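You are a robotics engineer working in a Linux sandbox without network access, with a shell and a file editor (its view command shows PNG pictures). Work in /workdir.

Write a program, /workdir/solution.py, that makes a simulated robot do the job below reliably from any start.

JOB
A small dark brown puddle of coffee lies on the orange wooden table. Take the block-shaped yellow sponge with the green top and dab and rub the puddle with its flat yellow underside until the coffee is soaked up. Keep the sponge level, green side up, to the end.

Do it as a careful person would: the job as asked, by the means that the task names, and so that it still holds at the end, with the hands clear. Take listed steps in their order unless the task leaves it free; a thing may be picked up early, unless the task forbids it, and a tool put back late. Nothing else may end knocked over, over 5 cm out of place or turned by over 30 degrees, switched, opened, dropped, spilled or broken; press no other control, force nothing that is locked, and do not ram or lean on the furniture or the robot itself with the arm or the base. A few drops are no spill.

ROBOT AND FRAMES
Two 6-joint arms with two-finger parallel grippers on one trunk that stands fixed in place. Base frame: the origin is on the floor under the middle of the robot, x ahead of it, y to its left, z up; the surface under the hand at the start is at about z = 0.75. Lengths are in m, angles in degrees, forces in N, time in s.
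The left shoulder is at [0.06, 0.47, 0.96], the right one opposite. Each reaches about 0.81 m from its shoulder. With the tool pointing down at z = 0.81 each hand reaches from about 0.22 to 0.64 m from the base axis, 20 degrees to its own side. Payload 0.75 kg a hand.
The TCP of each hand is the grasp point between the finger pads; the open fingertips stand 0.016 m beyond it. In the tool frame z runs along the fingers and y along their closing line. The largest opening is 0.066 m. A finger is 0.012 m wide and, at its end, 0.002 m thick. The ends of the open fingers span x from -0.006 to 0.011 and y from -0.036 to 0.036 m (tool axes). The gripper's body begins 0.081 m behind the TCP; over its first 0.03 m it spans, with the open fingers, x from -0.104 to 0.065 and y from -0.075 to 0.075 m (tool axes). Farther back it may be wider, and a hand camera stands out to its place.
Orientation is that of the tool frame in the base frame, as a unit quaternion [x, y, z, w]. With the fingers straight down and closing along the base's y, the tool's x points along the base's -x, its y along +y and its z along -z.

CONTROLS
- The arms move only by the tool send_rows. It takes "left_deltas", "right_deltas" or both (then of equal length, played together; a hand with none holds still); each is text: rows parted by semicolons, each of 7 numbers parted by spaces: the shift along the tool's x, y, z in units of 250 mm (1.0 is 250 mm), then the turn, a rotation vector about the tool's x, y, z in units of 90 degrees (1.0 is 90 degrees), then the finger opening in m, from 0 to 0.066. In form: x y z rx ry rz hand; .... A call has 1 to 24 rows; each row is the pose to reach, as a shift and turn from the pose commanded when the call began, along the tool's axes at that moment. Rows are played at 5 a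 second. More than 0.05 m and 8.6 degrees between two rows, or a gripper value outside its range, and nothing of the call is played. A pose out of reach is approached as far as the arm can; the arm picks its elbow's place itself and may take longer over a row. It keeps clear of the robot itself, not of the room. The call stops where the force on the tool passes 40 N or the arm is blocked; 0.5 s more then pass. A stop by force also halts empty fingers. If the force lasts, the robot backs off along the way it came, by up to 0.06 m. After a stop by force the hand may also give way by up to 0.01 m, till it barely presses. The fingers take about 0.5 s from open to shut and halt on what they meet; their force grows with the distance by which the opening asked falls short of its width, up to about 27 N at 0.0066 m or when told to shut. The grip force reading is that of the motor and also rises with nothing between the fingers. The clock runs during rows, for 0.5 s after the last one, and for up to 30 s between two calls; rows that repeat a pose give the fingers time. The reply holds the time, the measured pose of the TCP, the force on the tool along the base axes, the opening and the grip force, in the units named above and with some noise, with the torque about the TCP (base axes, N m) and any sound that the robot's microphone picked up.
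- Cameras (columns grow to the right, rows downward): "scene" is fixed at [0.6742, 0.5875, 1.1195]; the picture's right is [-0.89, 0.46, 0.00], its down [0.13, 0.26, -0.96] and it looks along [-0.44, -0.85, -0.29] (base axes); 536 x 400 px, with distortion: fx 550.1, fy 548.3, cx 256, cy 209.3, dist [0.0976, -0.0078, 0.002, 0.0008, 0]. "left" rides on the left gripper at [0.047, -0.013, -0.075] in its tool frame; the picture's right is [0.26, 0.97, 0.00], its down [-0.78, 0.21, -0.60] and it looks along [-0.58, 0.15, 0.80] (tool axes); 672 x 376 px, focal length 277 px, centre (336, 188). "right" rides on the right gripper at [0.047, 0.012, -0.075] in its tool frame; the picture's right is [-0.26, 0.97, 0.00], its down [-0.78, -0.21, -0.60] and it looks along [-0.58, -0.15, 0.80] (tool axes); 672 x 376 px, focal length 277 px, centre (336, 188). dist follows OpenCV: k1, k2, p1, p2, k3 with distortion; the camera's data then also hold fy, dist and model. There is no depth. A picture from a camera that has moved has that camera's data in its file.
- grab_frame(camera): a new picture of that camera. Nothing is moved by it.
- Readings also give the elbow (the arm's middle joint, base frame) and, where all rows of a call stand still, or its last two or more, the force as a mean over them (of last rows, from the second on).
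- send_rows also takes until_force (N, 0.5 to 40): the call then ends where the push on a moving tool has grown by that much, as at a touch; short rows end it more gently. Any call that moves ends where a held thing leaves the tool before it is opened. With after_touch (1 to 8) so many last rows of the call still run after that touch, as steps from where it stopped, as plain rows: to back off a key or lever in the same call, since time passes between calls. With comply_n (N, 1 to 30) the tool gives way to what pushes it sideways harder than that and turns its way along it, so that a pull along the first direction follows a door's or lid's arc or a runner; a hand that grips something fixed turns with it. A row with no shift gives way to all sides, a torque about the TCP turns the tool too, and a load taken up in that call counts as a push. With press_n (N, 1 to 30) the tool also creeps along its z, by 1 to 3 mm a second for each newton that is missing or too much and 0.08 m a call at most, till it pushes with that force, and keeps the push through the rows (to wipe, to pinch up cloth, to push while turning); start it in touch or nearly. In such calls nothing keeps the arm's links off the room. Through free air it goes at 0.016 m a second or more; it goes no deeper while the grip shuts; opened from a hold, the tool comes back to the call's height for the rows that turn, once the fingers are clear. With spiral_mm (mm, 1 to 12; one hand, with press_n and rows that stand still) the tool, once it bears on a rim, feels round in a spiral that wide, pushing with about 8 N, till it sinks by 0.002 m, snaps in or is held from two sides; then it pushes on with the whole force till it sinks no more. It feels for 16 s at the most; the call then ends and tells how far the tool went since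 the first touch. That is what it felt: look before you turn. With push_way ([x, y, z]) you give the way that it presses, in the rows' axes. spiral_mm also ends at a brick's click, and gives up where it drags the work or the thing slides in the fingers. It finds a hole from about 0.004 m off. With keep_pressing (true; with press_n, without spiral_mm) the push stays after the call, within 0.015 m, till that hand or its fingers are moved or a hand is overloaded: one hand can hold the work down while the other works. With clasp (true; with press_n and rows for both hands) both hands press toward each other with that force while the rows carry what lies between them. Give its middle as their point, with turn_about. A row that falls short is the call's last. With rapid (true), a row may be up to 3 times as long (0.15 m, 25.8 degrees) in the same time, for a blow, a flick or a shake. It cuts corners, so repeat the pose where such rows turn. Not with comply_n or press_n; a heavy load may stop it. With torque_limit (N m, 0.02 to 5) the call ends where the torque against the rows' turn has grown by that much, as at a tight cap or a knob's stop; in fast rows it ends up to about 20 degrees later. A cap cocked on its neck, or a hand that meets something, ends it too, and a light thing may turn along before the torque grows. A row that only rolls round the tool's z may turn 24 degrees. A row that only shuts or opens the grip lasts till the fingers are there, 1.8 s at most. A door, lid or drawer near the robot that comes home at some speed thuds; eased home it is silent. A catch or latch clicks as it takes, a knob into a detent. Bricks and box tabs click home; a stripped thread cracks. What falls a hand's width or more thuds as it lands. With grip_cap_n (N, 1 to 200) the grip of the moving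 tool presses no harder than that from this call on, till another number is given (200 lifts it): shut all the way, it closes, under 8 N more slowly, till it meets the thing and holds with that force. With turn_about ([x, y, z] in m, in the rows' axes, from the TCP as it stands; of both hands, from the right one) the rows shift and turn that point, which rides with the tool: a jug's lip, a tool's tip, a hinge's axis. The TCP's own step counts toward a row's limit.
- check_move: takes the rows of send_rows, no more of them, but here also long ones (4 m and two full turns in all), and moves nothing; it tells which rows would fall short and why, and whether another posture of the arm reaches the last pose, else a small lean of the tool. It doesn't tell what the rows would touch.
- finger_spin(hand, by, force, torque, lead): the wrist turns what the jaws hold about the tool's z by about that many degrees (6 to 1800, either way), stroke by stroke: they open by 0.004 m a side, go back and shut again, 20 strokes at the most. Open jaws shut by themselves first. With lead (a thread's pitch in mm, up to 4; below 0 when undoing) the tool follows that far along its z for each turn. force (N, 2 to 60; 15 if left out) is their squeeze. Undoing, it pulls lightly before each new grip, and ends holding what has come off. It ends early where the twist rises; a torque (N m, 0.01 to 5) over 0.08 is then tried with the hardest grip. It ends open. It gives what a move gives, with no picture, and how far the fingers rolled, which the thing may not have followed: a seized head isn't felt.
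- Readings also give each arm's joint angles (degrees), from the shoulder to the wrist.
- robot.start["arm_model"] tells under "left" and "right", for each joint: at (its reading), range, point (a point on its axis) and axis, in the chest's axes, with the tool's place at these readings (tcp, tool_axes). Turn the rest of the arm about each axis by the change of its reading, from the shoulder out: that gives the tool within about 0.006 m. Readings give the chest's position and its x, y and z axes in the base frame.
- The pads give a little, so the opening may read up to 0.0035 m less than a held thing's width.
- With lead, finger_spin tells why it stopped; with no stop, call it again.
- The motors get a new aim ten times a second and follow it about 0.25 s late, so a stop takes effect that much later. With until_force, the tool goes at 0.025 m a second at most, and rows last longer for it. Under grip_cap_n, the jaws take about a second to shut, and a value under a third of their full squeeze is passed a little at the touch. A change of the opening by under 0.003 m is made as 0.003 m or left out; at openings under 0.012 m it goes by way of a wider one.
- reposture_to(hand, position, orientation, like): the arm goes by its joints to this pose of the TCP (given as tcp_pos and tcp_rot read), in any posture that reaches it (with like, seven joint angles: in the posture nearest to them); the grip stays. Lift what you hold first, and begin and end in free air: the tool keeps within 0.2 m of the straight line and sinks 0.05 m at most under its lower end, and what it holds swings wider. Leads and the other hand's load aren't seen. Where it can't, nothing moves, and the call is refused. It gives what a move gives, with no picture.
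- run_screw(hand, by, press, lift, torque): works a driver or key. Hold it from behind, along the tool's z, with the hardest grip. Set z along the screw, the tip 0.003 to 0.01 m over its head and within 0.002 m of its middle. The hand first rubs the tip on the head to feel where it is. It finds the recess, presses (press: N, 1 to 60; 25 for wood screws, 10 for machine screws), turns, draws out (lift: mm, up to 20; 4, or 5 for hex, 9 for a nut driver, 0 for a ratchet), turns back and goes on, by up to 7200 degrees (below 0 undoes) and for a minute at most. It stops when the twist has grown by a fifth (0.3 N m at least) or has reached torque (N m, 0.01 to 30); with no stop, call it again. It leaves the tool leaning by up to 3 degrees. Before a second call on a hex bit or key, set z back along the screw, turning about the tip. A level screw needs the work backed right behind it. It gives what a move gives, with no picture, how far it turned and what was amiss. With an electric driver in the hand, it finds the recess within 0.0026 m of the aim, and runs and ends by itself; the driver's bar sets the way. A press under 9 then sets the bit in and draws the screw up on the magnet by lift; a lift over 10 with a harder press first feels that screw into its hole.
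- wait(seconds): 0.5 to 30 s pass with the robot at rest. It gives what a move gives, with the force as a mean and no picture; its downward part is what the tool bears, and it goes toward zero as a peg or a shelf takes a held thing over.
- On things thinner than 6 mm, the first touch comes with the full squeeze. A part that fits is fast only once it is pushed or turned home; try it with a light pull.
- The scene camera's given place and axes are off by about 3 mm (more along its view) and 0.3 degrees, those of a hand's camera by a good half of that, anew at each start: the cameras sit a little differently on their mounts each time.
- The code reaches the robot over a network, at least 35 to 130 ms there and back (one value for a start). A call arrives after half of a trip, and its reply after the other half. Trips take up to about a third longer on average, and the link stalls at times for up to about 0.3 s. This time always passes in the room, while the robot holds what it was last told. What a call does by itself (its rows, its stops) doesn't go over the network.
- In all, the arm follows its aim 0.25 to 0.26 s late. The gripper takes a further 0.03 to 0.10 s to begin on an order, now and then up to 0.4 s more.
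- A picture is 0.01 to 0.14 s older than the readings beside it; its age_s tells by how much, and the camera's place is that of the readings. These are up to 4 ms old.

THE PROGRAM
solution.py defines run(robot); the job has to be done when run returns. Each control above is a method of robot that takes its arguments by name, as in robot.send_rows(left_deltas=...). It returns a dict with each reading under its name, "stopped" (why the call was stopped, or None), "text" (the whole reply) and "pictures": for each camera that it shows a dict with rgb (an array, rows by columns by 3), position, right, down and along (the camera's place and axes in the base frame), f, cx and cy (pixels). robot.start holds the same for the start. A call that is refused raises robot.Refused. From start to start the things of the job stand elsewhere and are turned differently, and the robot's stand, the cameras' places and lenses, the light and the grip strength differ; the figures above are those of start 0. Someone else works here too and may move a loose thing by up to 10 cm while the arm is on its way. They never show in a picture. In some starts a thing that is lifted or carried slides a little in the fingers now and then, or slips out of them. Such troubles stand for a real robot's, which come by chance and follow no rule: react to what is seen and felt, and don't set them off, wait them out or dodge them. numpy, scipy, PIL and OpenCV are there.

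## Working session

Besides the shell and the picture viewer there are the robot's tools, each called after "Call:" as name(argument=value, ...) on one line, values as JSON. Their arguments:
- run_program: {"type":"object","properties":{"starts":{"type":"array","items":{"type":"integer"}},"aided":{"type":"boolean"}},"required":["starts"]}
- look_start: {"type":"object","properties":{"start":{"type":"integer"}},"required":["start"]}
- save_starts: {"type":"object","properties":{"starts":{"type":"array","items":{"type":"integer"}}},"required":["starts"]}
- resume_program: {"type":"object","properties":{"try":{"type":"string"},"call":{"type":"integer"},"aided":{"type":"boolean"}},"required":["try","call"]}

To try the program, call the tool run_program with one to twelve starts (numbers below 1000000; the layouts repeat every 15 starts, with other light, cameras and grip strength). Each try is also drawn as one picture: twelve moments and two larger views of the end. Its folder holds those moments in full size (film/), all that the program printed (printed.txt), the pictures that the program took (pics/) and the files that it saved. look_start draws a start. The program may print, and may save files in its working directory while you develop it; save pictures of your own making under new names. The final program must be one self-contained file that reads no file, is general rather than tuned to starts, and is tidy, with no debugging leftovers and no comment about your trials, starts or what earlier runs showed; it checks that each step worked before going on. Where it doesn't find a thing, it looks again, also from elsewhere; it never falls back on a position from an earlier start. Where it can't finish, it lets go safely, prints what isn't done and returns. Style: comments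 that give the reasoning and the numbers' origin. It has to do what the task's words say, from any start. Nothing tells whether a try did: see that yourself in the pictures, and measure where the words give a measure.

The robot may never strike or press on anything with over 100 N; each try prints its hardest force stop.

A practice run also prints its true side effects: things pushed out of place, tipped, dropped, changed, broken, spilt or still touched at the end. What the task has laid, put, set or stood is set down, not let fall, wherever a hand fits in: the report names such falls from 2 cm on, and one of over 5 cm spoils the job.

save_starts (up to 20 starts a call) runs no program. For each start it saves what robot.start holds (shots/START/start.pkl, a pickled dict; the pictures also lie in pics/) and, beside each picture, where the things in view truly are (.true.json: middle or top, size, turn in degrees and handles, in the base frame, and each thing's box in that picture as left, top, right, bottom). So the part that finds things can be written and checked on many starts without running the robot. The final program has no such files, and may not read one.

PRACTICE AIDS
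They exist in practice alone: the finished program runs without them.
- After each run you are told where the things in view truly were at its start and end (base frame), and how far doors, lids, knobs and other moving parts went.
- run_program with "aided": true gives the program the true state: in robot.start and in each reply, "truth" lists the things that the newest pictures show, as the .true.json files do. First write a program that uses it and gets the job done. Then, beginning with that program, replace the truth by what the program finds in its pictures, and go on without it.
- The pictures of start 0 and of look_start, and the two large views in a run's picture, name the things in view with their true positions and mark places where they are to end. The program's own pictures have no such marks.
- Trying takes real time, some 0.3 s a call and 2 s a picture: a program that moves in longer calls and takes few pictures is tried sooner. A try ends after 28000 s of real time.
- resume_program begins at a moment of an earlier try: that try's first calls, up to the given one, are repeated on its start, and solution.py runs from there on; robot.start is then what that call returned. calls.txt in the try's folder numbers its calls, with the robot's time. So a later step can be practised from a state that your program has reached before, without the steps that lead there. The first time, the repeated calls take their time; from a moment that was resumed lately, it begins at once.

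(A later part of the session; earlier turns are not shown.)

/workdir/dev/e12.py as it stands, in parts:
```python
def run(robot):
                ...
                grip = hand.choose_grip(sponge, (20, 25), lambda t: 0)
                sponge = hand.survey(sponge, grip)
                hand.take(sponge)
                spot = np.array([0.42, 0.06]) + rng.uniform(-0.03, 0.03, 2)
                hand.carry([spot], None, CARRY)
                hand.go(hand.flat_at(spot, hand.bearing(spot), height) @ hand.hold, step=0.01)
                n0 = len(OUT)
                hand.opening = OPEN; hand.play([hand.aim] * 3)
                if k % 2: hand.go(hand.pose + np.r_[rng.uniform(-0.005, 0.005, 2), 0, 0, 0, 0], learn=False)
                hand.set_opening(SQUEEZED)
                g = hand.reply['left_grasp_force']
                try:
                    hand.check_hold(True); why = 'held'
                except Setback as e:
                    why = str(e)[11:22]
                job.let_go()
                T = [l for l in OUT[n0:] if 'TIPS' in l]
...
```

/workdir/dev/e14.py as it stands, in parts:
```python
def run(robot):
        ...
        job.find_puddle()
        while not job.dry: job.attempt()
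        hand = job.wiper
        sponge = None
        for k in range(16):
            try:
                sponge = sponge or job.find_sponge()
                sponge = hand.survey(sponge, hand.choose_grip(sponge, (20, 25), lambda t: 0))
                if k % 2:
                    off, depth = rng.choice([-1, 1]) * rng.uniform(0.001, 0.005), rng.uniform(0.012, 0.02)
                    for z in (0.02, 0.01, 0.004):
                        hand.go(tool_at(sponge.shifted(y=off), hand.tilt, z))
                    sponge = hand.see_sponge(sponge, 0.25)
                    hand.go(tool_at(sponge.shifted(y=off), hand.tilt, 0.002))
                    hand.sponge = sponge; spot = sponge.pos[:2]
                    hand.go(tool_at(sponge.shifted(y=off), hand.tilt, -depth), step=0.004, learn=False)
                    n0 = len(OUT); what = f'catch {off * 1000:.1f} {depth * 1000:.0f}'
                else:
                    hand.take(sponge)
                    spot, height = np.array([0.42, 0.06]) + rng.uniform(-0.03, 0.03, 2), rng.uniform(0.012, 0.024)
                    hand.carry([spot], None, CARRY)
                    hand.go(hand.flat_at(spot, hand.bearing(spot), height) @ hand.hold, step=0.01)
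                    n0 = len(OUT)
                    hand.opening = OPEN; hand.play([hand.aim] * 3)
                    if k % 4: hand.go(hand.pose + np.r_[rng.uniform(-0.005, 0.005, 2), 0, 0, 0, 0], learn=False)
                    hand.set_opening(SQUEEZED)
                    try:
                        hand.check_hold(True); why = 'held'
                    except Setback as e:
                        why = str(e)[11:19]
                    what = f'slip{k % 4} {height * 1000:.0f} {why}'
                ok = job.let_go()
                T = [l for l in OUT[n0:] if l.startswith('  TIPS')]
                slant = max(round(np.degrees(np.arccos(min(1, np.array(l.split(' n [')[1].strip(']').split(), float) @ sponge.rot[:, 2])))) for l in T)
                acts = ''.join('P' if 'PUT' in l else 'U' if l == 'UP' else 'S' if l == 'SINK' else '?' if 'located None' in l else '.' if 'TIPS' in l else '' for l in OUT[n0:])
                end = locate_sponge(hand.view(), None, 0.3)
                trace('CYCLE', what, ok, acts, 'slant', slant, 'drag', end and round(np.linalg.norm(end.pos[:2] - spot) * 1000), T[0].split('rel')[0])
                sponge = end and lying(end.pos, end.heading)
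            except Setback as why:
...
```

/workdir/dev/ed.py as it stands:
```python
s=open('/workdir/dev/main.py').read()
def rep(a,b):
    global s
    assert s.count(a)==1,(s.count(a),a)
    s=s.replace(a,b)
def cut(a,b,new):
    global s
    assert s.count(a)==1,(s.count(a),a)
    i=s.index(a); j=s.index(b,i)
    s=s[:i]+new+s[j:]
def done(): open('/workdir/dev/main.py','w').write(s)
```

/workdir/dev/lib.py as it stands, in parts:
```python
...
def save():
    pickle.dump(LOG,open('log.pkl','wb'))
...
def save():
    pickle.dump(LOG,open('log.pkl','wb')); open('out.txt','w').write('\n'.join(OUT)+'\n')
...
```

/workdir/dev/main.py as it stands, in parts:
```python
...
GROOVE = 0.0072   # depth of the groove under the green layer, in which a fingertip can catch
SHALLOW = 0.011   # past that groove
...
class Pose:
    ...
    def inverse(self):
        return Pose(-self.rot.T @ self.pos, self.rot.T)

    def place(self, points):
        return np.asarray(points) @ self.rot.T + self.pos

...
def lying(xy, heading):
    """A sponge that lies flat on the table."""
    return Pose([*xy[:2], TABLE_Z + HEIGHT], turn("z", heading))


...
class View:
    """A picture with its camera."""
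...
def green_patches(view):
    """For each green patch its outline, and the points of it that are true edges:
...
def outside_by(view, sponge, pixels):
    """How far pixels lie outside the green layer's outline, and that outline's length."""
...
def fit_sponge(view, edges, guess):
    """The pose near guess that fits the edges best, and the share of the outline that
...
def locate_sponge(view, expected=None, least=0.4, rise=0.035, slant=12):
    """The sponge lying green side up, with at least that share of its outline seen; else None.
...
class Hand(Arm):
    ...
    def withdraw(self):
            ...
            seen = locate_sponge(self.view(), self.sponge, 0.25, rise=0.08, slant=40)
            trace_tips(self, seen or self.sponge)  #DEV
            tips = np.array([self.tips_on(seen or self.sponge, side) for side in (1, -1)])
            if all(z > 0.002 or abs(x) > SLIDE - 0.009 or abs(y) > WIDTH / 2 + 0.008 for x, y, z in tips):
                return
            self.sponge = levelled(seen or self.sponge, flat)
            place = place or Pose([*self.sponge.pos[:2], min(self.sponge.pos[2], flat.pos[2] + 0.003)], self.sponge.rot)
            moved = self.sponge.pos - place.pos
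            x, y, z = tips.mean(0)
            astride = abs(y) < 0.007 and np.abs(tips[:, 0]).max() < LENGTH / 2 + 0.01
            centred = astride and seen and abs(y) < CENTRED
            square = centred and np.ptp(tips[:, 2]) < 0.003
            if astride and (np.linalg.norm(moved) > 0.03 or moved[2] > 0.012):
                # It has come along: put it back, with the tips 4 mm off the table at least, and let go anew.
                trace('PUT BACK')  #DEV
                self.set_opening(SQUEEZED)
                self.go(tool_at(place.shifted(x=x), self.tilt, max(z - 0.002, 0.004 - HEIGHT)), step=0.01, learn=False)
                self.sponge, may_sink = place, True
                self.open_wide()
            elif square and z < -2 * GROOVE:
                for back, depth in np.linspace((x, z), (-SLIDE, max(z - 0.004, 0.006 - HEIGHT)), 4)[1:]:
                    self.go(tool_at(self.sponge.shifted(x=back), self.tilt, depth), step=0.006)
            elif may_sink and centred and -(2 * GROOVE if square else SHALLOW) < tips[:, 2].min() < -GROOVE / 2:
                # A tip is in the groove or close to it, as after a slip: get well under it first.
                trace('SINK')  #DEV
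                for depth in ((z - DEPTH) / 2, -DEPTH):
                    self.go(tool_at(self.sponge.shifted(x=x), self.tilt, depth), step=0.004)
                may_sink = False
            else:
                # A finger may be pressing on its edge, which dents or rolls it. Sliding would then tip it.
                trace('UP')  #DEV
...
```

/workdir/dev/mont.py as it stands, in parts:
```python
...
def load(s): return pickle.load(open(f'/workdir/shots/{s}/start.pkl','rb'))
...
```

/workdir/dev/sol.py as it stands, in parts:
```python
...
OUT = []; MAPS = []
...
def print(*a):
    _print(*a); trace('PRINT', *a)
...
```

```bash
cd /workdir/dev; cat > /tmp/p.py <<'EOF'
import sys; sys.path.insert(0,'/workdir/dev')
from ed import *; import ed
rep("            elif square and z < -2 * GROOVE:\n", "            elif square and z < -2 * GROOVE:\n                # It lies between tips that are well under the groove.\n")
rep("elif may_sink and centred and -(2 * GROOVE if square else SHALLOW) < tips[:, 2].min() < -GROOVE / 2:",
    "elif may_sink and centred and lowest < -GROOVE / 2 and (square or lowest > -SHALLOW):")
rep("            x, y, z = tips.mean(0)\n            astride", "            (x, y, z), lowest = tips.mean(0), tips[:, 2].min()\n            astride")
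ed.done()
EOF
python /tmp/p.py
# harness: slips at heights that put the tips round the groove
python - <<'EOF'
s=open('/workdir/dev/e14.py').read()
s=s.replace("rng.uniform(0.012, 0.024)","rng.uniform(0.012, 0.026)").replace("if k % 2:\n","if k % 4 == 3:\n").replace("if k % 4: hand.go","if k % 2: hand.go").replace("slip{k % 4}","slip{k % 2}")
open('/workdir/dev/e15.py','w').write(s)
EOF
cat main.py devtools.py e15.py > ../solution.py; python -c "import ast;ast.parse(open('/workdir/solution.py').read())"
```

```text
(no output)
```

Call:
run_program(starts=[30,27,35,28])

```text
start 30: the program ran to its end; ended at 720 s after 636 calls; force stops 0; side effects: none; picture: runs/024_start30/film.png
truly, at the start (base frame, m): sponge middle [0.526, -0.132, 0.766]; cleaning dish middle [0.39, -0.33, 0.763], turned -180.0 degrees; pliers middle [0.422, -0.48, 0.758], turned -100.0 degrees; front right bare motor middle [0.662, -0.084, 0.771], turned to -0.0 degrees (shut 0.0, open 360.0); toothbrush middle [0.33, -0.48, 0.758], turned -85.0 degrees; front left bare motor middle [0.713, -0.242, 0.771], turned to 0.0 degrees (shut 0.0, open 360.0); bare quadcopter middle [0.766, -0.138, 0.78], turned -162.0 degrees
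truly, at the end (base frame, m): sponge middle [0.421, 0.07, 0.766]; cleaning dish middle [0.39, -0.33, 0.763], turned -180.0 degrees; front right bare motor middle [0.662, -0.084, 0.771], turned to -0.0 degrees (shut 0.0, open 360.0); toothbrush middle [0.33, -0.48, 0.758], turned -85.0 degrees; third head strap link middle [0.72, 0.111, 0.762], turned to -0.0 degrees (shut -60.0, open 60.0); second head strap link middle [0.733, 0.082, 0.762], turned to -0.0 degrees (shut -60.0, open 60.0); pliers middle [0.422, -0.48, 0.758], turned -100.0 degrees; fourth head strap link middle [0.741, 0.137, 0.762], turned to -0.0 degrees (shut -60.0, open 60.0); first head strap link middle [0.759, 0.066, 0.762], turned to -0.0 degrees (shut -60.0, open 60.0); fifth head strap link middle [0.776, 0.143, 0.762], turned to -0.0 degrees (shut -60.0, open 60.0); sixth head strap link middle [0.808, 0.139, 0.762], turned to -0.0 degrees (shut -60.0, open 60.0); rear right bare motor middle [0.804, -0.037, 0.771], turned to -0.0 degrees (shut 0.0, open 360.0); bare quadcopter middle [0.766, -0.138, 0.78], turned -162.0 degrees; front left bare motor middle [0.713, -0.242, 0.771], turned to 0.0 degrees (shut 0.0, open 360.0)
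truly, parts that move: front right bare motor turns from 0 (shut) to 360 (open) degrees: -0 at the start, -0 to -0 on the way, -0 at the end; front left bare motor turns from 0 (shut) to 360 (open) degrees: 0 at the start, 0 to 0 on the way, 0 at the end; third head strap link turns from -60 (shut) to 60 (open) degrees: -0 at the start, -0 to -0 on the way, -0 at the end; second head strap link turns from -60 (shut) to 60 (open) degrees: -0 at the start, -0 to -0 on the way, -0 at the end; fourth head strap link turns from -60 (shut) to 60 (open) degrees: -0 at the start, -0 to -0 on the way, -0 at the end; first head strap link turns from -60 (shut) to 60 (open) degrees: -0 at the start, -0 to -0 on the way, -0 at the end; fifth head strap link turns from -60 (shut) to 60 (open) degrees: -0 at the start, -0 to -0 on the way, -0 at the end; sixth head strap link turns from -60 (shut) to 60 (open) degrees: -0 at the start, -0 to -0 on the way, -0 at the end
Setback the sponge is not lying flat before the fingers
Setback the sponge is not lying flat before the fingers
Setback the sponge is not lying flat before the fingers

start 27: the program ran to its end; ended at 702 s after 629 calls; force stops 0; side effects: none; picture: runs/024_start27/film.png
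truly, at the start (base frame, m): sponge middle [0.32, -0.197, 0.766]; cleaning dish middle [0.39, -0.38, 0.763], turned 180.0 degrees; pliers middle [0.422, -0.53, 0.758], turned -100.0 degrees; toothbrush middle [0.33, -0.53, 0.758], turned -85.0 degrees; front right bare motor middle [0.662, -0.134, 0.771], turned to -0.0 degrees (shut 0.0, open 360.0); front left bare motor middle [0.713, -0.292, 0.771], turned to 0.0 degrees (shut 0.0, open 360.0); bare quadcopter middle [0.765, -0.188, 0.78], turned -162.0 degrees; third head strap link middle [0.72, 0.06, 0.762], turned to -0.0 degrees (shut -60.0, open 60.0)
truly, at the end (base frame, m): sponge middle [0.42, 0.064, 0.766]; cleaning dish middle [0.39, -0.38, 0.763], turned 180.0 degrees; third head strap link middle [0.72, 0.06, 0.762], turned to -0.0 degrees (shut -60.0, open 60.0); front right bare motor middle [0.662, -0.134, 0.771], turned to -0.0 degrees (shut 0.0, open 360.0); second head strap link middle [0.733, 0.031, 0.762], turned to -0.0 degrees (shut -60.0, open 60.0); fourth head strap link middle [0.741, 0.086, 0.762], turned to -0.0 degrees (shut -60.0, open 60.0); spiral cable wrap middle [0.758, 0.048, 0.756], turned 112.0 degrees; first head strap link middle [0.759, 0.016, 0.762], turned to -0.0 degrees (shut -60.0, open 60.0); toothbrush middle [0.33, -0.53, 0.758], turned -85.0 degrees; fifth head strap link middle [0.776, 0.093, 0.762], turned to -0.0 degrees (shut -60.0, open 60.0); pliers middle [0.422, -0.53, 0.758], turned -100.0 degrees; sixth head strap link middle [0.808, 0.088, 0.762], turned to -0.0 degrees (shut -60.0, open 60.0); rear right bare motor middle [0.804, -0.088, 0.771], turned to -0.0 degrees (shut 0.0, open 360.0); bare quadcopter middle [0.765, -0.188, 0.78],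 turned -162.0 degrees
truly, parts that move: front right bare motor turns from 0 (shut) to 360 (open) degrees: -0 at the start, -0 to -0 on the way, -0 at the end; front left bare motor turns from 0 (shut) to 360 (open) degrees: 0 at the start, 0 to 0 on the way, 0 at the end; third head strap link turns from -60 (shut) to 60 (open) degrees: -0 at the start, -0 to -0 on the way, -0 at the end; fourth head strap link turns from -60 (shut) to 60 (open) degrees: -0 at the start, -0 to -0 on the way, -0 at the end; second head strap link turns from -60 (shut) to 60 (open) degrees: -0 at the start, -0 to -0 on the way, -0 at the end; first head strap link turns from -60 (shut) to 60 (open) degrees: -0 at the start, -0 to -0 on the way, -0 at the end; fifth head strap link turns from -60 (shut) to 60 (open) degrees: -0 at the start, -0 to -0 on the way, -0 at the end; sixth head strap link turns from -60 (shut) to 60 (open) degrees: -0 at the start, -0 to -0 on the way, -0 at the end
Letting go again: the sponge slipped out of the fingers

start 35: the program ran to its end; ended at 694 s after 642 calls; force stops 0; side effects: none; picture: runs/024_start35/film.png
truly, at the start (base frame, m): sponge middle [0.323, -0.173, 0.766]; cleaning dish middle [0.39, -0.38, 0.763], turned 180.0 degrees; pliers middle [0.422, -0.53, 0.758], turned -100.0 degrees; toothbrush middle [0.33, -0.53, 0.758], turned -85.0 degrees; front left bare motor middle [0.713, -0.292, 0.771], turned to 0.0 degrees (shut 0.0, open 360.0); bare quadcopter middle [0.765, -0.188, 0.78], turned -162.0 degrees; third head strap link middle [0.72, 0.06, 0.762], turned to -0.0 degrees (shut -60.0, open 60.0)
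truly, at the end (base frame, m): sponge middle [0.402, 0.082, 0.766]; cleaning dish middle [0.39, -0.38, 0.763], turned 180.0 degrees; third head strap link middle [0.72, 0.06, 0.762], turned to -0.0 degrees (shut -60.0, open 60.0); front right bare motor middle [0.662, -0.134, 0.771], turned to -0.0 degrees (shut 0.0, open 360.0); toothbrush middle [0.33, -0.53, 0.758], turned -85.0 degrees; second head strap link middle [0.733, 0.031, 0.762], turned to -0.0 degrees (shut -60.0, open 60.0); fourth head strap link middle [0.741, 0.086, 0.762], turned to -0.0 degrees (shut -60.0, open 60.0); pliers middle [0.422, -0.53, 0.758], turned -100.0 degrees; first head strap link middle [0.759, 0.016, 0.762], turned to -0.0 degrees (shut -60.0, open 60.0); fifth head strap link middle [0.776, 0.093, 0.762], turned to -0.0 degrees (shut -60.0, open 60.0); sixth head strap link middle [0.808, 0.088, 0.762], turned to -0.0 degrees (shut -60.0, open 60.0); rear right bare motor middle [0.804, -0.088, 0.771], turned to -0.0 degrees (shut 0.0, open 360.0)
truly, parts that move: front left bare motor turns from 0 (shut) to 360 (open) degrees: 0 at the start, 0 to 0 on the way, 0 at the end; third head strap link turns from -60 (shut) to 60 (open) degrees: -0 at the start, -0 to -0 on the way, -0 at the end; fourth head strap link turns from -60 (shut) to 60 (open) degrees: -0 at the start, -0 to -0 on the way, -0 at the end; second head strap link turns from -60 (shut) to 60 (open) degrees: -0 at the start, -0 to -0 on the way, -0 at the end; fifth head strap link turns from -60 (shut) to 60 (open) degrees: -0 at the start, -0 to -0 on the way, -0 at the end; first head strap link turns from -60 (shut) to 60 (open) degrees: -0 at the start, -0 to -0 on the way, -0 at the end; front right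 bare motor turns from 0 (shut) to 360 (open) degrees: -0 at the start, -0 to -0 on the way, -0 at the end; sixth head strap link turns from -60 (shut) to 60 (open) degrees: -0 at the start, -0 to -0 on the way, -0 at the end

start 28: the program ran to its end; ended at 730 s after 691 calls; force stops 0; side effects: none; picture: runs/024_start28/film.png
truly, at the start (base frame, m): sponge middle [0.401, -0.058, 0.766]; cleaning dish middle [0.34, -0.33, 0.763], turned -180.0 degrees; front right bare motor middle [0.612, -0.084, 0.771], turned to -0.0 degrees (shut 0.0, open 360.0); front left bare motor middle [0.663, -0.242, 0.771], turned to 0.0 degrees (shut 0.0, open 360.0); bare quadcopter middle [0.716, -0.138, 0.78], turned -162.0 degrees
truly, at the end (base frame, m): sponge middle [0.436, 0.103, 0.766]; cleaning dish middle [0.34, -0.33, 0.763], turned -180.0 degrees; third head strap link middle [0.67, 0.111, 0.762], turned to -0.0 degrees (shut -60.0, open 60.0); toothbrush middle [0.28, -0.48, 0.758], turned -85.0 degrees; second head strap link middle [0.683, 0.082, 0.762], turned to -0.0 degrees (shut -60.0, open 60.0); fourth head strap link middle [0.691, 0.137, 0.762], turned to -0.0 degrees (shut -60.0, open 60.0); pliers middle [0.372, -0.48, 0.758], turned -100.0 degrees; front right bare motor middle [0.612, -0.084, 0.771], turned to -0.0 degrees (shut 0.0, open 360.0); spiral cable wrap middle [0.708, 0.098, 0.756], turned 112.0 degrees; first head strap link middle [0.709, 0.066, 0.762], turned to -0.0 degrees (shut -60.0, open 60.0); fifth head strap link middle [0.726, 0.143, 0.762], turned to -0.0 degrees (shut -60.0, open 60.0); sixth head strap link middle [0.758, 0.139, 0.762], turned to -0.0 degrees (shut -60.0, open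 60.0); rear right bare motor middle [0.754, -0.037, 0.771], turned to -0.0 degrees (shut 0.0, open 360.0); bare quadcopter middle [0.716, -0.138, 0.78], turned -162.0 degrees; eighth head strap link middle [0.822, 0.179, 0.762], turned to -0.0 degrees (shut -60.0, open 60.0); front left bare motor middle [0.663, -0.242, 0.771], turned to 0.0 degrees (shut 0.0, open 360.0)
truly, parts that move: front right bare motor turns from 0 (shut) to 360 (open) degrees: -0 at the start, -0 to -0 on the way, -0 at the end; front left bare motor turns from 0 (shut) to 360 (open) degrees: 0 at the start, 0 to 0 on the way, 0 at the end; third head strap link turns from -60 (shut) to 60 (open) degrees: -0 at the start, -0 to -0 on the way, -0 at the end; fourth head strap link turns from -60 (shut) to 60 (open) degrees: -0 at the start, -0 to -0 on the way, -0 at the end; second head strap link turns from -60 (shut) to 60 (open) degrees: -0 at the start, -0 to -0 on the way, -0 at the end; fifth head strap link turns from -60 (shut) to 60 (open) degrees: -0 at the start, -0 to -0 on the way, -0 at the end; first head strap link turns from -60 (shut) to 60 (open) degrees: -0 at the start, -0 to -0 on the way, -0 at the end; sixth head strap link turns from -60 (shut) to 60 (open) degrees: -0 at the start, -0 to -0 on the way, -0 at the end
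Letting go again: the sponge clings to the fingers
```

```bash
cd /workdir/dev; for s in 30 27 35 28; do echo == $s; grep -hE 'CYCLE|PRINT' ../runs/024_start$s/out.txt; done
```

```text
== 30
CYCLE slip0 16 has slid True .S.. slant 0 drag 4   TIPS [ -2.2  32.8 -10.4] [ -2.2 -33.2 -10.2] 
PRINT Setback the sponge is not lying flat before the fingers
CYCLE slip0 12 has slid True .S.. slant 0 drag 2   TIPS [ -0.3  33.  -13.9] [ -0.1 -33.  -14.1] 
CYCLE catch 4.7 16 True ?.U.U. slant 0 drag 1   TIPS [  3.   36.8 -11.5] [  2.9 -29.2 -11.3] 
CYCLE slip0 24 slipped  True . slant 0 drag 8   TIPS [-7.6 33.4 10.9] [ -6.1 -32.6  10.4] 
CYCLE slip1 22 slipped  True . slant 0 drag 2   TIPS [ 4.3 39.3 12.9] [  4.4 -26.7  12.9] 
PRINT Setback the sponge is not lying flat before the fingers
CYCLE catch 3.6 14 True ?.U.U. slant 0 drag 1   TIPS [  0.1  35.2 -13.6] [  0.1 -30.8 -13. ] 
CYCLE slip0 21 has slid True .U.S.. slant 5 drag 1   TIPS [  1.  34. -16.] [ -0.1 -31.7 -10.4] 
CYCLE slip1 19 slipped  True . slant 0 drag 1   TIPS [ 9.4 32.1 14.1] [  6.5 -33.8  14.4] 
CYCLE slip0 22 slipped  True . slant 0 drag 6   TIPS [-4.2 35.3 10.9] [ -2.8 -30.7  11.4] 
CYCLE catch -1.6 20 True ?.U.U.U. slant 7 drag 2   TIPS [  0.9  32.8 -16.3] [  1.1 -33.2 -16.7] 
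CYCLE slip0 22 has slid True .S.. slant 0 drag 3   TIPS [  1.3  32.5 -10.7] [  1.9 -33.5 -11.2] 
CYCLE slip1 14 has slid True .S.. slant 0 drag 4   TIPS [  4.7  31.9 -10.6] [  1.5 -34.1 -10.1] 
PRINT Setback the sponge is not lying flat before the fingers
CYCLE catch -1.5 15 True ?.U.S.U?.U.U. slant 15 drag 1   TIPS [  1.5  31.4 -13.8] [  1.3 -34.6 -13.9] 
== 27
CYCLE slip0 23 slipped  True . slant 1 drag 8   TIPS [-1.5 30.5  9.5] [ -2.5 -35.5   9.2] 
CYCLE slip1 18 slipped  True . slant 0 drag 4   TIPS [ 0.8 30.8 15.8] [  0.3 -35.2  15.4] 
CYCLE slip0 13 has slid True .. slant 2 drag 4   TIPS [ -3.1  32.5 -15.2] [ -4.8 -33.5 -15.5] 
CYCLE catch 3.4 14 True .U.U. slant 4 drag 4   TIPS [ -0.6  37.7 -17.2] [ -0.4 -28.2 -12.9] 
CYCLE slip0 16 has slid True .. slant 1 drag 3   TIPS [ -5.2  33.5 -17. ] [ -6.4 -32.5 -16.6] 
CYCLE slip1 15 has slid True .S.. slant 2 drag 3   TIPS [ -2.6  33.2 -13.3] [ -3.5 -32.8 -14.1] 
CYCLE slip0 14 has slid True .S.. slant 2 drag 3   TIPS [  2.9  33.3 -11.5] [ -1.7 -32.5 -12.3] 
CYCLE catch 4.1 12 True .U.U. slant 1 drag 4   TIPS [  2.   37.4 -10.6] [  1.4 -28.6  -9.6] 
PRINT Letting go again: the sponge slipped out of the fingers
CYCLE slip0 18 has slid True . slant 1 drag 8   TIPS [ 5.4 37.6 25.6] [  3.9 -28.4  25.9] 
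CYCLE slip1 26 slipped  True . slant 0 drag 5   TIPS [-8.9 31.4  8.2] [ -8.9 -34.6   8.3] 
CYCLE slip0 25 slipped  True . slant 0 drag 7   TIPS [-2.6 31.8 11.9] [ -1.6 -34.2  11.6] 
CYCLE catch 3.1 14 True .U.U. slant 1 drag 4   TIPS [  0.5  36.9 -13.2] [  0.5 -29.1 -11.8] 
CYCLE slip0 20 has slid True .. slant 2 drag 6   TIPS [  0.7  33.8 -16.2] [  0.1 -32.2 -16.1] 
CYCLE slip1 14 held True .. slant 1 drag 9   TIPS [  2.5  33.7 -22.4] [  1.8 -32.3 -22.9] 
CYCLE slip0 12 held True .. slant 2 drag 1   TIPS [ -2.   33.7 -26.5] [ -1.7 -32.3 -26.9] 
CYCLE catch 4.6 14 True .U.U. slant 2 drag 4   TIPS [  1.4  38.6 -13.1] [  1.5 -27.3 -10.7] 
== 35
CYCLE slip0 22 slipped  True . slant 0 drag 5   TIPS [-0.5 32.9 15.8] [ -0.1 -33.1  15.4] 
CYCLE slip1 22 slipped  True . slant 0 drag 6   TIPS [-0.9 38.5 10. ] [  0.1 -27.5  10.1] 
CYCLE slip0 23 slipped  True . slant 0 drag 5   TIPS [ 2.5 30.8  8.3] [  2.7 -35.2   8.9] 
CYCLE catch 4.4 18 True .U.U.U. slant 6 drag 2   TIPS [  0.1  37.3 -19.6] [ -0.1 -28.4 -13.2] 
CYCLE slip0 13 has slid True .S.. slant 0 drag 5   TIPS [-0.6 33.3 -9.6] [ -0.5 -32.7  -9.5] 
CYCLE slip1 24 slipped  True . slant 0 drag 5   TIPS [ 1.4 33.2 14. ] [  1.4 -32.8  14.3] 
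CYCLE slip0 23 slipped  True . slant 0 drag 5   TIPS [-5.6 33.1 12.1] [ -5.  -32.9  13.1] 
CYCLE catch -3.3 16 True .U.S?.U.U.U.U.U. slant 12 drag 5   TIPS [ -0.8  30.1 -13.3] [ -0.9 -35.5 -20.5] 
CYCLE slip0 15 has slid True .S.. slant 0 drag 4   TIPS [-0.6 32.3 -7.8] [ -2.6 -33.6  -7.9] 
CYCLE slip1 23 slipped  True . slant 0 drag 4   TIPS [ 5.  32.1 10.7] [  5.1 -33.9  11.7] 
CYCLE slip0 23 slipped  True . slant 0 drag 3   TIPS [-6.6 34.5 11.2] [ -6.4 -31.5  11.3] 
CYCLE catch 2.4 13 True .U.U. slant 5 drag 1   TIPS [ -1.6  35.6 -17.1] [ -1.2 -30.2 -11.7] 
CYCLE slip0 24 slipped  True . slant 0 drag 2   TIPS [-4.3 31.  10.9] [ -4.5 -35.   10.9] 
CYCLE slip1 25 slipped  True . slant 1 drag 5   TIPS [ 8.6 34.2 14.6] [  6.2 -31.7  14.6] 
CYCLE slip0 15 held True .U.S.. slant 7 drag 3   TIPS [ -4.7  34.4 -24.5] [ -5.  -31.1 -16.8] 
CYCLE catch -2.0 12 True .U.U. slant 3 drag 1   TIPS [ 2. 31. -9.] [  2.1 -35.  -12.1] 
== 28
CYCLE slip0 16 has slid True .S..U.U.U.U. slant 2 drag 5   TIPS [  0.2  33.2 -11.7] [ -1.8 -32.8 -11.9] 
CYCLE slip1 25 slipped  True . slant 1 drag 11   TIPS [-7.5 31.6 11.5] [ -8.3 -34.4  11.4] 
CYCLE slip0 17 slipped  True . slant 1 drag 9   TIPS [ 7.3 31.9  9.5] [  4.9 -34.    9.3] 
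PRINT Letting go again: the sponge clings to the fingers
CYCLE catch -1.0 16 True .U.S?.U?.U.U.U.U.U.U.U.U.U.U.U.U.P. slant 31 drag 27   TIPS [  1.1  31.6 -11.7] [  1.7 -33.9 -19.3] 
CYCLE slip0 16 has slid True .S.. slant 0 drag 5   TIPS [  1.4  33.4 -14.2] [  0.1 -32.6 -14.3] 
CYCLE slip1 14 has slid True .S.. slant 0 drag 6   TIPS [ -4.1  33.8 -13.4] [ -5.  -32.2 -13.4] 
CYCLE slip0 24 slipped  True . slant 0 drag 7   TIPS [-0.5 36.9  8.4] [ -0.7 -29.1   8.9] 
CYCLE catch 2.2 16 True ?.U.U. slant 0 drag 5   TIPS [  2.1  35.6 -11.7] [  2.3 -30.4 -11.9] 
CYCLE slip0 15 has slid True .S.. slant 0 drag 6   TIPS [ -4.1  33.2 -12.7] [ -4.3 -32.8 -13.5] 
CYCLE slip1 14 has slid True .. slant 1 drag 2   TIPS [ -0.4  32.9 -16.8] [ -0.  -33.1 -16. ] 
CYCLE slip0 23 slipped  True . slant 0 drag 9   TIPS [ 3.1 32.   7.2] [  2.  -34.    7.6] 
CYCLE catch -2.9 18 True ?.U.U.U. slant 6 drag 7   TIPS [  1.1  31.2 -16.1] [  1.  -34.8 -16.3] 
CYCLE slip0 20 has slid True .S.. slant 1 drag 4   TIPS [ -0.5  33.3 -12.1] [ -2.4 -32.6 -12.3] 
CYCLE slip1 17 has slid True .S.. slant 1 drag 5   TIPS [  1.6  33.  -13.7] [  0.8 -33.  -13.5] 
CYCLE slip0 17 has slid True .S.. slant 2 drag 4   TIPS [  0.5  33.6 -13.4] [ -2.1 -32.4 -13.7] 
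CYCLE catch -1.7 18 True ?.U.S.. slant 4 drag 7   TIPS [  1.5  33.1 -16.1] [  1.1 -32.9 -16.4] 
```

```bash
cd /workdir/dev; f=../runs/024_start28/out.txt; n=$(grep -n 'CYCLE slip0 17 slipped' $f | cut -d: -f1); sed -n "$n,\$p" $f | grep -E 'TIPS|UP|PUT|CYCLE|HELD|SINK|PRINT' | head -45; echo; f=../runs/024_start30/out.txt; grep -n -B14 'PRINT Setback' $f | cut -c1-220 | head -70
```

```text
CYCLE slip0 17 slipped  True . slant 1 drag 9   TIPS [ 7.3 31.9  9.5] [  4.9 -34.    9.3] 
  TIPS [-37.7  39.1  44.1] [-37.5 -26.8  47.5] rel [-2.9 -0.2  0.1] n [-0.038 -0.037  0.999]
  TIPS [-0.8 33.4  4.1] [ -0.5 -32.6   4.6] rel [-0.4 -0.2  0.3] n [-0.04  -0.044  0.998]
  TIPS [  1.1  31.6 -11.7] [  1.7 -33.9 -19.3] rel [6.6 0.  0.5] n [0.032 0.047 0.998]
UP
  TIPS [-0.  31.9 -4.9] [  0.  -34.1  -6. ] rel [ 0.9 -0.5  0.1] n [-0.026 -0.029  0.999]
SINK
  TIPS [  0.1  34.  -20.9] [  0.2 -32.  -20.9] rel [ 0.  -0.3  0.1] n [-0.04  -0.044  0.998]
UP
  TIPS [  0.8  34.7 -12.9] [  0.9 -31.3 -12.7] rel [-0.2  0.   0.1] n [-0.04  -0.044  0.998]
UP
  TIPS [-1.3 32.7 -6.1] [  0.6 -32.9 -13. ] rel [5.9 1.3 1.8] n [0.023 0.043 0.999]
UP
  TIPS [-3.8 33.5 -3.9] [ -1.6 -32.5  -3.8] rel [-0.   1.1  1.9] n [-0.039 -0.041  0.998]
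UP
  TIPS [-5.7 32.8  0.6] [ -1.4 -32.9  -3.7] rel [3.7 1.7 3.7] n [0.011 0.005 1.   ]
UP
  TIPS [-8.  32.2  6. ] [ -1.7 -32.8  -3.6] rel [8.3 2.3 5.6] n [0.071 0.061 0.996]
UP
  TIPS [-9.9 31.  10.8] [ -1.7 -32.8  -3.9] rel [12.7  2.7  7.4] n [0.133 0.11  0.985]
UP
  TIPS [-10.1  28.9  15.5] [ -1.4 -33.5  -4.1] rel [17.2  3.2  8.1] n [0.193 0.164 0.967]
UP
  TIPS [-11.3  26.9  19.7] [ -2.  -33.8  -4.5] rel [21.3  2.4  8.8] n [0.266 0.199 0.943]
UP
  TIPS [-12.2  24.6  24.7] [ -1.9 -33.5  -4.8] rel [26.5  2.1  9.9] n [0.343 0.247 0.906]
UP
PRINT Letting go again: the sponge clings to the fingers
  TIPS [-12.9  23.   27.5] [ -2.3 -33.7  -4.7] rel [29.3  0.6  9.8] n [0.396 0.254 0.883]
UP
  TIPS [-13.4  23.3  27.1] [ -2.7 -33.5  -4.8] rel [28.9  0.9 10. ] n [0.397 0.245 0.885]
UP
  TIPS [-13.7  23.3  26.9] [ -2.5 -33.5  -4.8] rel [28.6  1.8 10.6] n [0.393 0.245 0.887]
UP
  TIPS [-13.1  23.4  26.7] [ -2.3 -33.4  -5. ] rel [28.7  2.2 10.3] n [0.395 0.245 0.885]
PUT BACK
  TIPS [-11.2  54.6  19.7] [ -1.3 -10.6  20.3] rel [-0.6  0.7  8.6] n [-0.047 -0.044  0.998]
CYCLE catch -1.0 16 True .U.S?.U?.U.U.U.U.U.U.U.U.U.U.U.U.P. slant 31 drag 27   TIPS [  1.1  31.6 -11.7] [  1.7 -33.9 -19.3] 
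  TIPS [-47.4  40.1  43.3] [-46.6 -25.8  47.4] rel [-3.6 -0.4  0.7] n [-0.047 -0.042  0.998]
  TIPS [-4.7 28.1 16.5] [ -4.5 -35.9   0.3] rel [14.2  0.5  0.3] n [-0.047 -0.031  0.998]
  TIPS [  3.9  34.4 -12.1] [  3.7 -31.6 -11.4] rel [-0.6  0.1 -0.2] n [-0.05  -0.035  0.998]
  TIPS [  3.9  34.2 -22.3] [  3.8 -31.8 -22.1] rel [-0.2  0.1 -0.1] n [-0.047 -0.033  0.998]
  HELD 46962 0.89
  HELD 47181 0.88
  HELD 40762 0.7

394-   cand [0.428 0.076 0.784] -48.6 share 0.47 True
395-  located (array([0.428, 0.076, 0.784]), np.float64(-48.6)) share 0.47
396-  TIPS [ -1.8  33.8 -15.6] [ -2.  -32.2 -15.3] rel [-0.3 -0.7 -0.2] n [-0.007 -0.008  1.   ]
397-L t=249.7 p=[0.426 0.079 0.783] F=[-0.4, -0.5, 3.8] w=0.0659 g=0.0 q=[47, 38, 0, 91, 1, 30, -3]  
398-    miss [-0.401  0.603  0.301] [0.219 0.001 0.269]
399-L t=250.7 p=[0.425 0.08  0.78 ] F=[-1.7, 2.1, 4.6] w=0.0659 g=0.0 q=[47, 38, 0, 91, 0, 30, -2]  
400-    miss [ 0.244 -0.213 -0.062] [-0.084 -0.051 -0.33 ]
401-   fit 231 miss 1.08 fitting 0.8 perim 851
402-   cand [0.428 0.076 0.784] -47.4 share 0.23 True
403-   fit 231 miss 14.83 fitting 0.17 perim 1366
404-   cand [0.398 0.073 0.798] 53.5 share -0.55 True
405-   fit 231 miss 1.08 fitting 0.8 perim 851
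406-   cand [0.428 0.076 0.784] 132.6 share 0.23 True
407-  located None share 0.25
408:PRINT Setback the sponge is not lying flat before the fingers
--
743-   cand [0.411 0.074 0.784] -52.3 share 0.49 True
744-  located (array([0.411, 0.074, 0.784]), np.float64(-52.3)) share 0.49
745-  TIPS [ -2.3  33.6 -16.2] [ -1.2 -32.4 -15.3] rel [-0.7 -1.2  1. ] n [-0.007 -0.008  1.   ]
746-L t=402.8 p=[0.408 0.076 0.782] F=[-8.5, 8.1, 6.1] w=0.0659 g=0.1 q=[48, 37, 0, 94, 4, 28, -7]  
747-    miss [0.398 1.505 0.44 ] [ 0.3   -0.219 -0.145]
748-L t=404.2 p=[0.408 0.079 0.778] F=[-2.8, 1.4, 4.5] w=0.0659 g=0.0 q=[48, 37, 0, 95, 3, 28, -7]  
749-    miss [ 0.934 -1.431  1.711] [-0.093  0.099 -0.027]
750-   fit 228 miss 1.17 fitting 0.75 perim 844
751-   cand [0.41  0.075 0.783] -53.1 share 0.14 True
752-   fit 228 miss 14.47 fitting 0.18 perim 1493
753-   cand [0.378 0.075 0.799] 46.6 share -0.5 True
754-   fit 228 miss 1.17 fitting 0.75 perim 844
755-   cand [0.41  0.075 0.783] 126.9 share 0.14 True
756-  located None share 0.25
757:PRINT Setback the sponge is not lying flat before the fingers
--
1343-   cand [0.419 0.066 0.784] -46.6 share 0.54 True
1344-  located (array([0.419, 0.066, 0.784]), np.float64(-46.6)) share 0.54
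1345-  TIPS [ -0.7  32.1 -12.6] [ -0.6 -33.9 -12.8] rel [ 0.2 -0.6  0.1] n [-0.006 -0.006  1.   ]
1346-L t=681.9 p=[0.417 0.068 0.787] F=[-11.9, 12.7, 4.3] w=0.0659 g=0.1 q=[49, 38, 0, 90, -3, 32, 5]  
1347-    miss [-0.908  0.146 -2.223] [-0.018  0.108 -0.133]
1348-L t=683.5 p=[0.417 0.069 0.78 ] F=[2.3, -2.4, 5.6] w=0.0659 g=0.0 q=[49, 39, 0, 90, -3, 31, 4]  
1349-    miss [ 0.046 -0.516 -0.158] [0.1  0.2  0.13]
1350-   fit 242 miss 1.09 fitting 0.79 perim 860
1351-   cand [0.419 0.067 0.783] -46.6 share 0.23 True
1352-   fit 242 miss 15.87 fitting 0.19 perim 1358
1353-   cand [0.389 0.062 0.798] 57.0 share -0.56 True
1354-   fit 242 miss 1.09 fitting 0.79 perim 860
1355-   cand [0.419 0.067 0.783] 133.4 share 0.23 True
1356-  located None share 0.25
1357:PRINT Setback the sponge is not lying flat before the fingers
```

```bash
cd /workdir/runs/024_start30; ls pics | head -5; ls pics | wc -l; grep -n -E ' (250\.[5-9]|251\.|404\.[1-9]|683\.[4-9])' calls.txt | cut -c1-150 | head; head -3 calls.txt | cut -c1-200; cat ../../dev/st2.py
```

```text
000_left.json
000_left.png
000_right.json
000_right.png
000_scene.json
414
200:200 250.7 s send_rows
201:201 250.8 s grab_frame
202:202 251.0 s grab_frame
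348:348 404.2 s send_rows
349:349 404.3 s grab_frame
350:350 404.5 s grab_frame
601:601 683.5 s send_rows
602:602 683.6 s grab_frame
603:603 683.9 s grab_frame
1 2.6 s send_rows
2 5.2 s send_rows
3 5.3 s grab_frame
import re,glob,sys,numpy as np
np.set_printoptions(precision=1,suppress=True,linewidth=200)
tip=lambda l:[np.array(p.split(']')[0].split(),float) for p in l.split('[')[1:5]]
rows=[];names=[]
for d in sorted(sum((glob.glob('/workdir/runs/'+p) for p in sys.argv[1:]),[])):
    L=open(d+'/out.txt').read().split('\n'); ref=None; k=0
    for i,l in enumerate(L):
        m=re.search(r' w=([\d.]+) g=',l)
        if (m and float(m.group(1))<0.055) or 'mount' in l or 'PRINT' in l: ref=None
        if l.startswith('  TIPS'):
            p,q,rel,n=tip(l)
            if abs(rel[0])>9 and -3<min(p[2],q[2]) and max(p[2],q[2])<30: ref=n;k=0; continue
            if ref is not None and 'located (' in L[i-1]:
                h=np.radians(float(re.search(r'float64\((.*?)\)',L[i-1]).group(1)))
                roll=np.degrees((n-ref)@[-np.sin(h),np.cos(h),0])
                rows.append([k,abs(p[1]+q[1])/2,abs(roll),abs(p[2]-q[2]),max(p[2],q[2])]); names.append(d[-11:]); k+=1
R=np.array(rows)
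for k in (0,1):
    S=R[(R[:,0]>0)==k]; print('look',k,len(S))
    for n,c in zip('y roll dz top'.split(),S.T[1:]): print('  ',n.ljust(5),np.percentile(c,[0,10,50,90,98,100]))
for n,r in zip(names,R):
    if r[1]>1.9 or r[2]>3 or r[3]>3: print(n,r)
```

```bash
cd /workdir/runs/024_start30; ls pics | sed -n 100,130p | tr '\n' ' '; python - <<'EOF'
import glob,json
for f in sorted(glob.glob('pics/*.json'))[:3]:
    print(f, list(json.load(open(f)).keys()))
L=open('calls.txt').read().split('\n')
n=0
for l in L:
    if 'grab_frame' in l:
        n+=1
        if l.split()[0] in('201','349','602'): print(l,n)
EOF
```

```text
165_scene.png 167_scene.json 167_scene.png 168_left.json 168_left.png 169_right.json 169_right.png 171_left.json 171_left.png 175_left.json 175_left.png 183_left.json 183_left.png 186_left.json 186_left.png 189_left.json 189_left.png 192_left.json 192_left.png 194_left.json 194_left.png 198_left.json 198_left.png 204_left.json 204_left.png 207_left.json 207_left.png 211_left.json 211_left.png 213_left.json 213_left.png pics/000_left.json ['position', 'right', 'down', 'along', 'f', 'cx', 'cy', 'age_s']
pics/000_right.json ['position', 'right', 'down', 'along', 'f', 'cx', 'cy', 'age_s']
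pics/000_scene.json ['position', 'right', 'down', 'along', 'f', 'cx', 'cy', 'fy', 'dist', 'model', 'age_s']
201 250.8 s grab_frame 66
349 404.3 s grab_frame 112
602 683.6 s grab_frame 189
```

```bash
cd /workdir/dev; cat > /tmp/v.py <<'EOF'
import sys,json,glob,numpy as np,cv2
sys.path.insert(0,'/workdir/dev')
src=open('/workdir/dev/main.py').read()+open('/workdir/dev/devtools.py').read()
exec(src)
from PIL import Image
def load(p):
    d=json.load(open(p[:-4]+'.json')); d['rgb']=np.array(Image.open(p).convert('RGB')); return View(d,True)
fs=sorted(glob.glob('/workdir/runs/024_start30/pics/*_left.png'))
names=[f.split('/')[-1] for f in fs]
print([n for n in names if 195<int(n[:3])<215 or 340<int(n[:3])<360 or 595<int(n[:3])<610])
EOF
python /tmp/v.py; sed -n 190,204p ../runs/024_start30/calls.txt
```

```text
['198_left.png', '204_left.png', '207_left.png', '211_left.png', '213_left.png', '342_left.png', '349_left.png', '352_left.png', '354_left.png', '356_left.png', '358_left.png', '602_left.png', '605_left.png', '608_left.png']
190 240.4 s send_rows
191 240.5 s grab_frame
192 241.5 s send_rows
193 242.5 s send_rows
194 245.1 s send_rows
195 246.1 s send_rows
196 247.0 s send_rows
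197 248.2 s send_rows
198 248.2 s grab_frame
199 249.7 s send_rows
200 250.7 s send_rows
201 250.8 s grab_frame
202 251.0 s grab_frame
203 252.8 s send_rows
204 254.4 s send_rows
```

```bash
cd /workdir/dev; cat >> /tmp/v.py <<'EOF'
allp=sorted(glob.glob('/workdir/runs/024_start30/pics/*.png'),key=lambda f:int(f.split('/')[-1].split('_')[0]))[3:]
print(len(allp))
ims=[]
for k in (65,66,112,189):
    p=allp[k-1]; v=load(p); print(p)
    OUT.clear(); s=locate_sponge(v,None,-1); 
    im=v.rgb.astype(np.uint8).copy()
    for outline,edges in green_patches(v):
        off,per=outside_by(v,s,edges)
        for e,o in zip(edges,off):
            cv2.circle(im,tuple(np.rint(e).astype(int).tolist()),1,(255,0,0) if abs(o)>max(1,per/600) else (0,0,255),-1)
    print('\n'.join(OUT))
    ims.append(im)
Image.fromarray(np.vstack([np.hstack(ims[:2]),np.hstack(ims[2:])])).save('t.png')
EOF
python /tmp/v.py
```

```text
['198_left.png', '204_left.png', '207_left.png', '211_left.png', '213_left.png', '342_left.png', '349_left.png', '352_left.png', '354_left.png', '356_left.png', '358_left.png', '602_left.png', '605_left.png', '608_left.png']
204
/workdir/runs/024_start30/pics/227_left.png
   fit 264 miss 6.34 fitting 0.29 perim 854
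   cand [0.433 0.094 0.776] 42.7 share -0.76 False
   fit 264 miss 0.93 fitting 0.89 perim 825
   cand [0.43  0.076 0.784] 131.4 share 0.47 True
  located (array([0.43 , 0.076, 0.784]), np.float64(131.4)) share 0.47
/workdir/runs/024_start30/pics/231_left.png
   fit 231 miss 14.83 fitting 0.19 perim 1323
   cand [0.401 0.073 0.798] 54.3 share -0.54 True
   fit 231 miss 1.08 fitting 0.8 perim 851
   cand [0.43  0.076 0.784] 132.6 share 0.23 True
  located (array([0.43 , 0.076, 0.784]), np.float64(132.6)) share 0.23
/workdir/runs/024_start30/pics/387_left.png
   fit 228 miss 14.47 fitting 0.18 perim 1492
   cand [0.38  0.074 0.8  ] 46.6 share -0.5 True
   fit 228 miss 1.17 fitting 0.75 perim 844
   cand [0.412 0.074 0.784] 126.9 share 0.14 True
  located (array([0.412, 0.074, 0.784]), np.float64(126.9)) share 0.14
/workdir/runs/024_start30/pics/649_left.png
   fit 242 miss 15.87 fitting 0.19 perim 1357
   cand [0.391 0.062 0.798] 57.0 share -0.56 True
   fit 242 miss 1.09 fitting 0.79 perim 860
   cand [0.421 0.067 0.784] 133.4 share 0.23 True
  located (array([0.421, 0.067, 0.784]), np.float64(133.4)) share 0.23
```

View /workdir/dev/t.png

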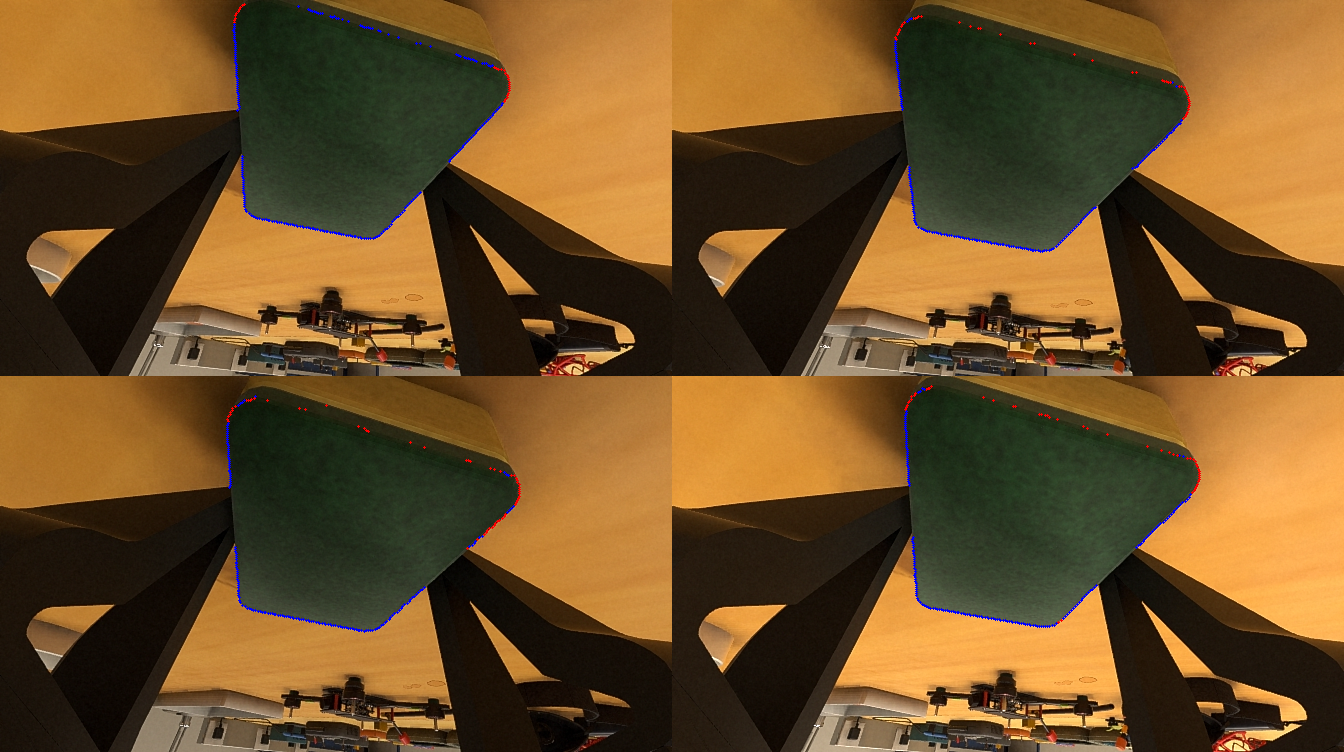

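```bash
cd /workdir/dev; nproc; cat > sh1.py <<'EOF'
import sys,json,glob,re,pickle,numpy as np,cv2
from multiprocessing import Pool
exec(open('/workdir/dev/main.py').read()+open('/workdir/dev/devtools.py').read())
from PIL import Image
def load(p):
    d=json.load(open(p[:-4]+'.json')); d['rgb']=np.array(Image.open(p).convert('RGB')); return View(d,True)
def one(d):
    L=open(d+'/out.txt').read().split('\n')
    # looks: (N, line index of 'located', first cand)
    looks=[];cur=None
    for i,l in enumerate(L):
        if l.startswith('   fit') and cur is None:
            c=L[i+1]; pos=np.array(c.split('[')[1].split(']')[0].split(),float); h=float(c.split(']')[1].split()[0])
            cur=(int(l.split()[1]),int(l.split()[-1]),pos,h)
        if l.startswith('  located'):
            if cur: looks.append(cur+(i,))
            cur=None
    pics=sorted([p for p in glob.glob(d+'/pics/*.png') if 'scene' not in p],key=lambda f:int(f.split('/')[-1].split('_')[0]))
    E=[]
    for p in pics:
        v=load(p)
        if v.pos[2]>0.9: continue
        for o,e in green_patches(v): E.append((p,v,e))
    res=[];k=0
    for N,per,pos,h,i in looks:
        if per<600: continue
        m=[j for j in range(k,min(k+25,len(E))) if len(E[j][2])==N]
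        if not m: continue
        k=m[0]+1; p,v,e=E[m[0]]
        s,share=fit_sponge(v,e,lying(pos,h))
        off,perim=outside_by(v,s,e)
        # depth of each edge point: on the sponge's top plane
        rays=np.c_[(e-v.centre)/v.focal,np.ones(len(e))]@v.axes
        depth=((s.pos-v.pos)@s.rot[:,2])/(rays@s.rot[:,2])
        nxt=next((l for l in L[i:] if l.startswith(('CYCLE','PRINT','  HELD'))),'')
        prev=[l for l in L[:i] if l.startswith(('  located','  mount','  HELD','UP','SINK','PUT'))]
        act=next((l for l in L[i+1:] if l.startswith(('CYCLE','PRINT','  HELD','UP','SINK','PUT','  located'))),'')
        first_catch=nxt.startswith('CYCLE catch') and len(prev)>2 and prev[-1].startswith('  located') and prev[-2].startswith('  located') and prev[-3].startswith('  mount')
        side='left' if 'left' in p else 'right'
        cam=np.array([0.047,-0.013 if side=='left' else 0.012,-0.075])
        res.append(dict(p=p,off=off,perim=perim,depth=depth,share=share,nxt=nxt[:40],act=act[:12],catch=first_catch,rel=s.inverse().place(v.pos),n=s.rot[:,2],tips=L[i+1][:60]))
    return res
if __name__=='__main__':
    ds=sorted(sum((glob.glob('/workdir/runs/'+p) for p in sys.argv[1:]),[]))
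    with Pool(4) as P: R=sum(P.map(one,ds),[])
    pickle.dump(R,open('sh1.pkl','wb')); print(len(R),sum(r['catch'] for r in R))
EOF
OMP_NUM_THREADS=1 timeout 550 python sh1.py '023_*' '024_*' '018_*' '017_*'
```

```text
2
711 40
```

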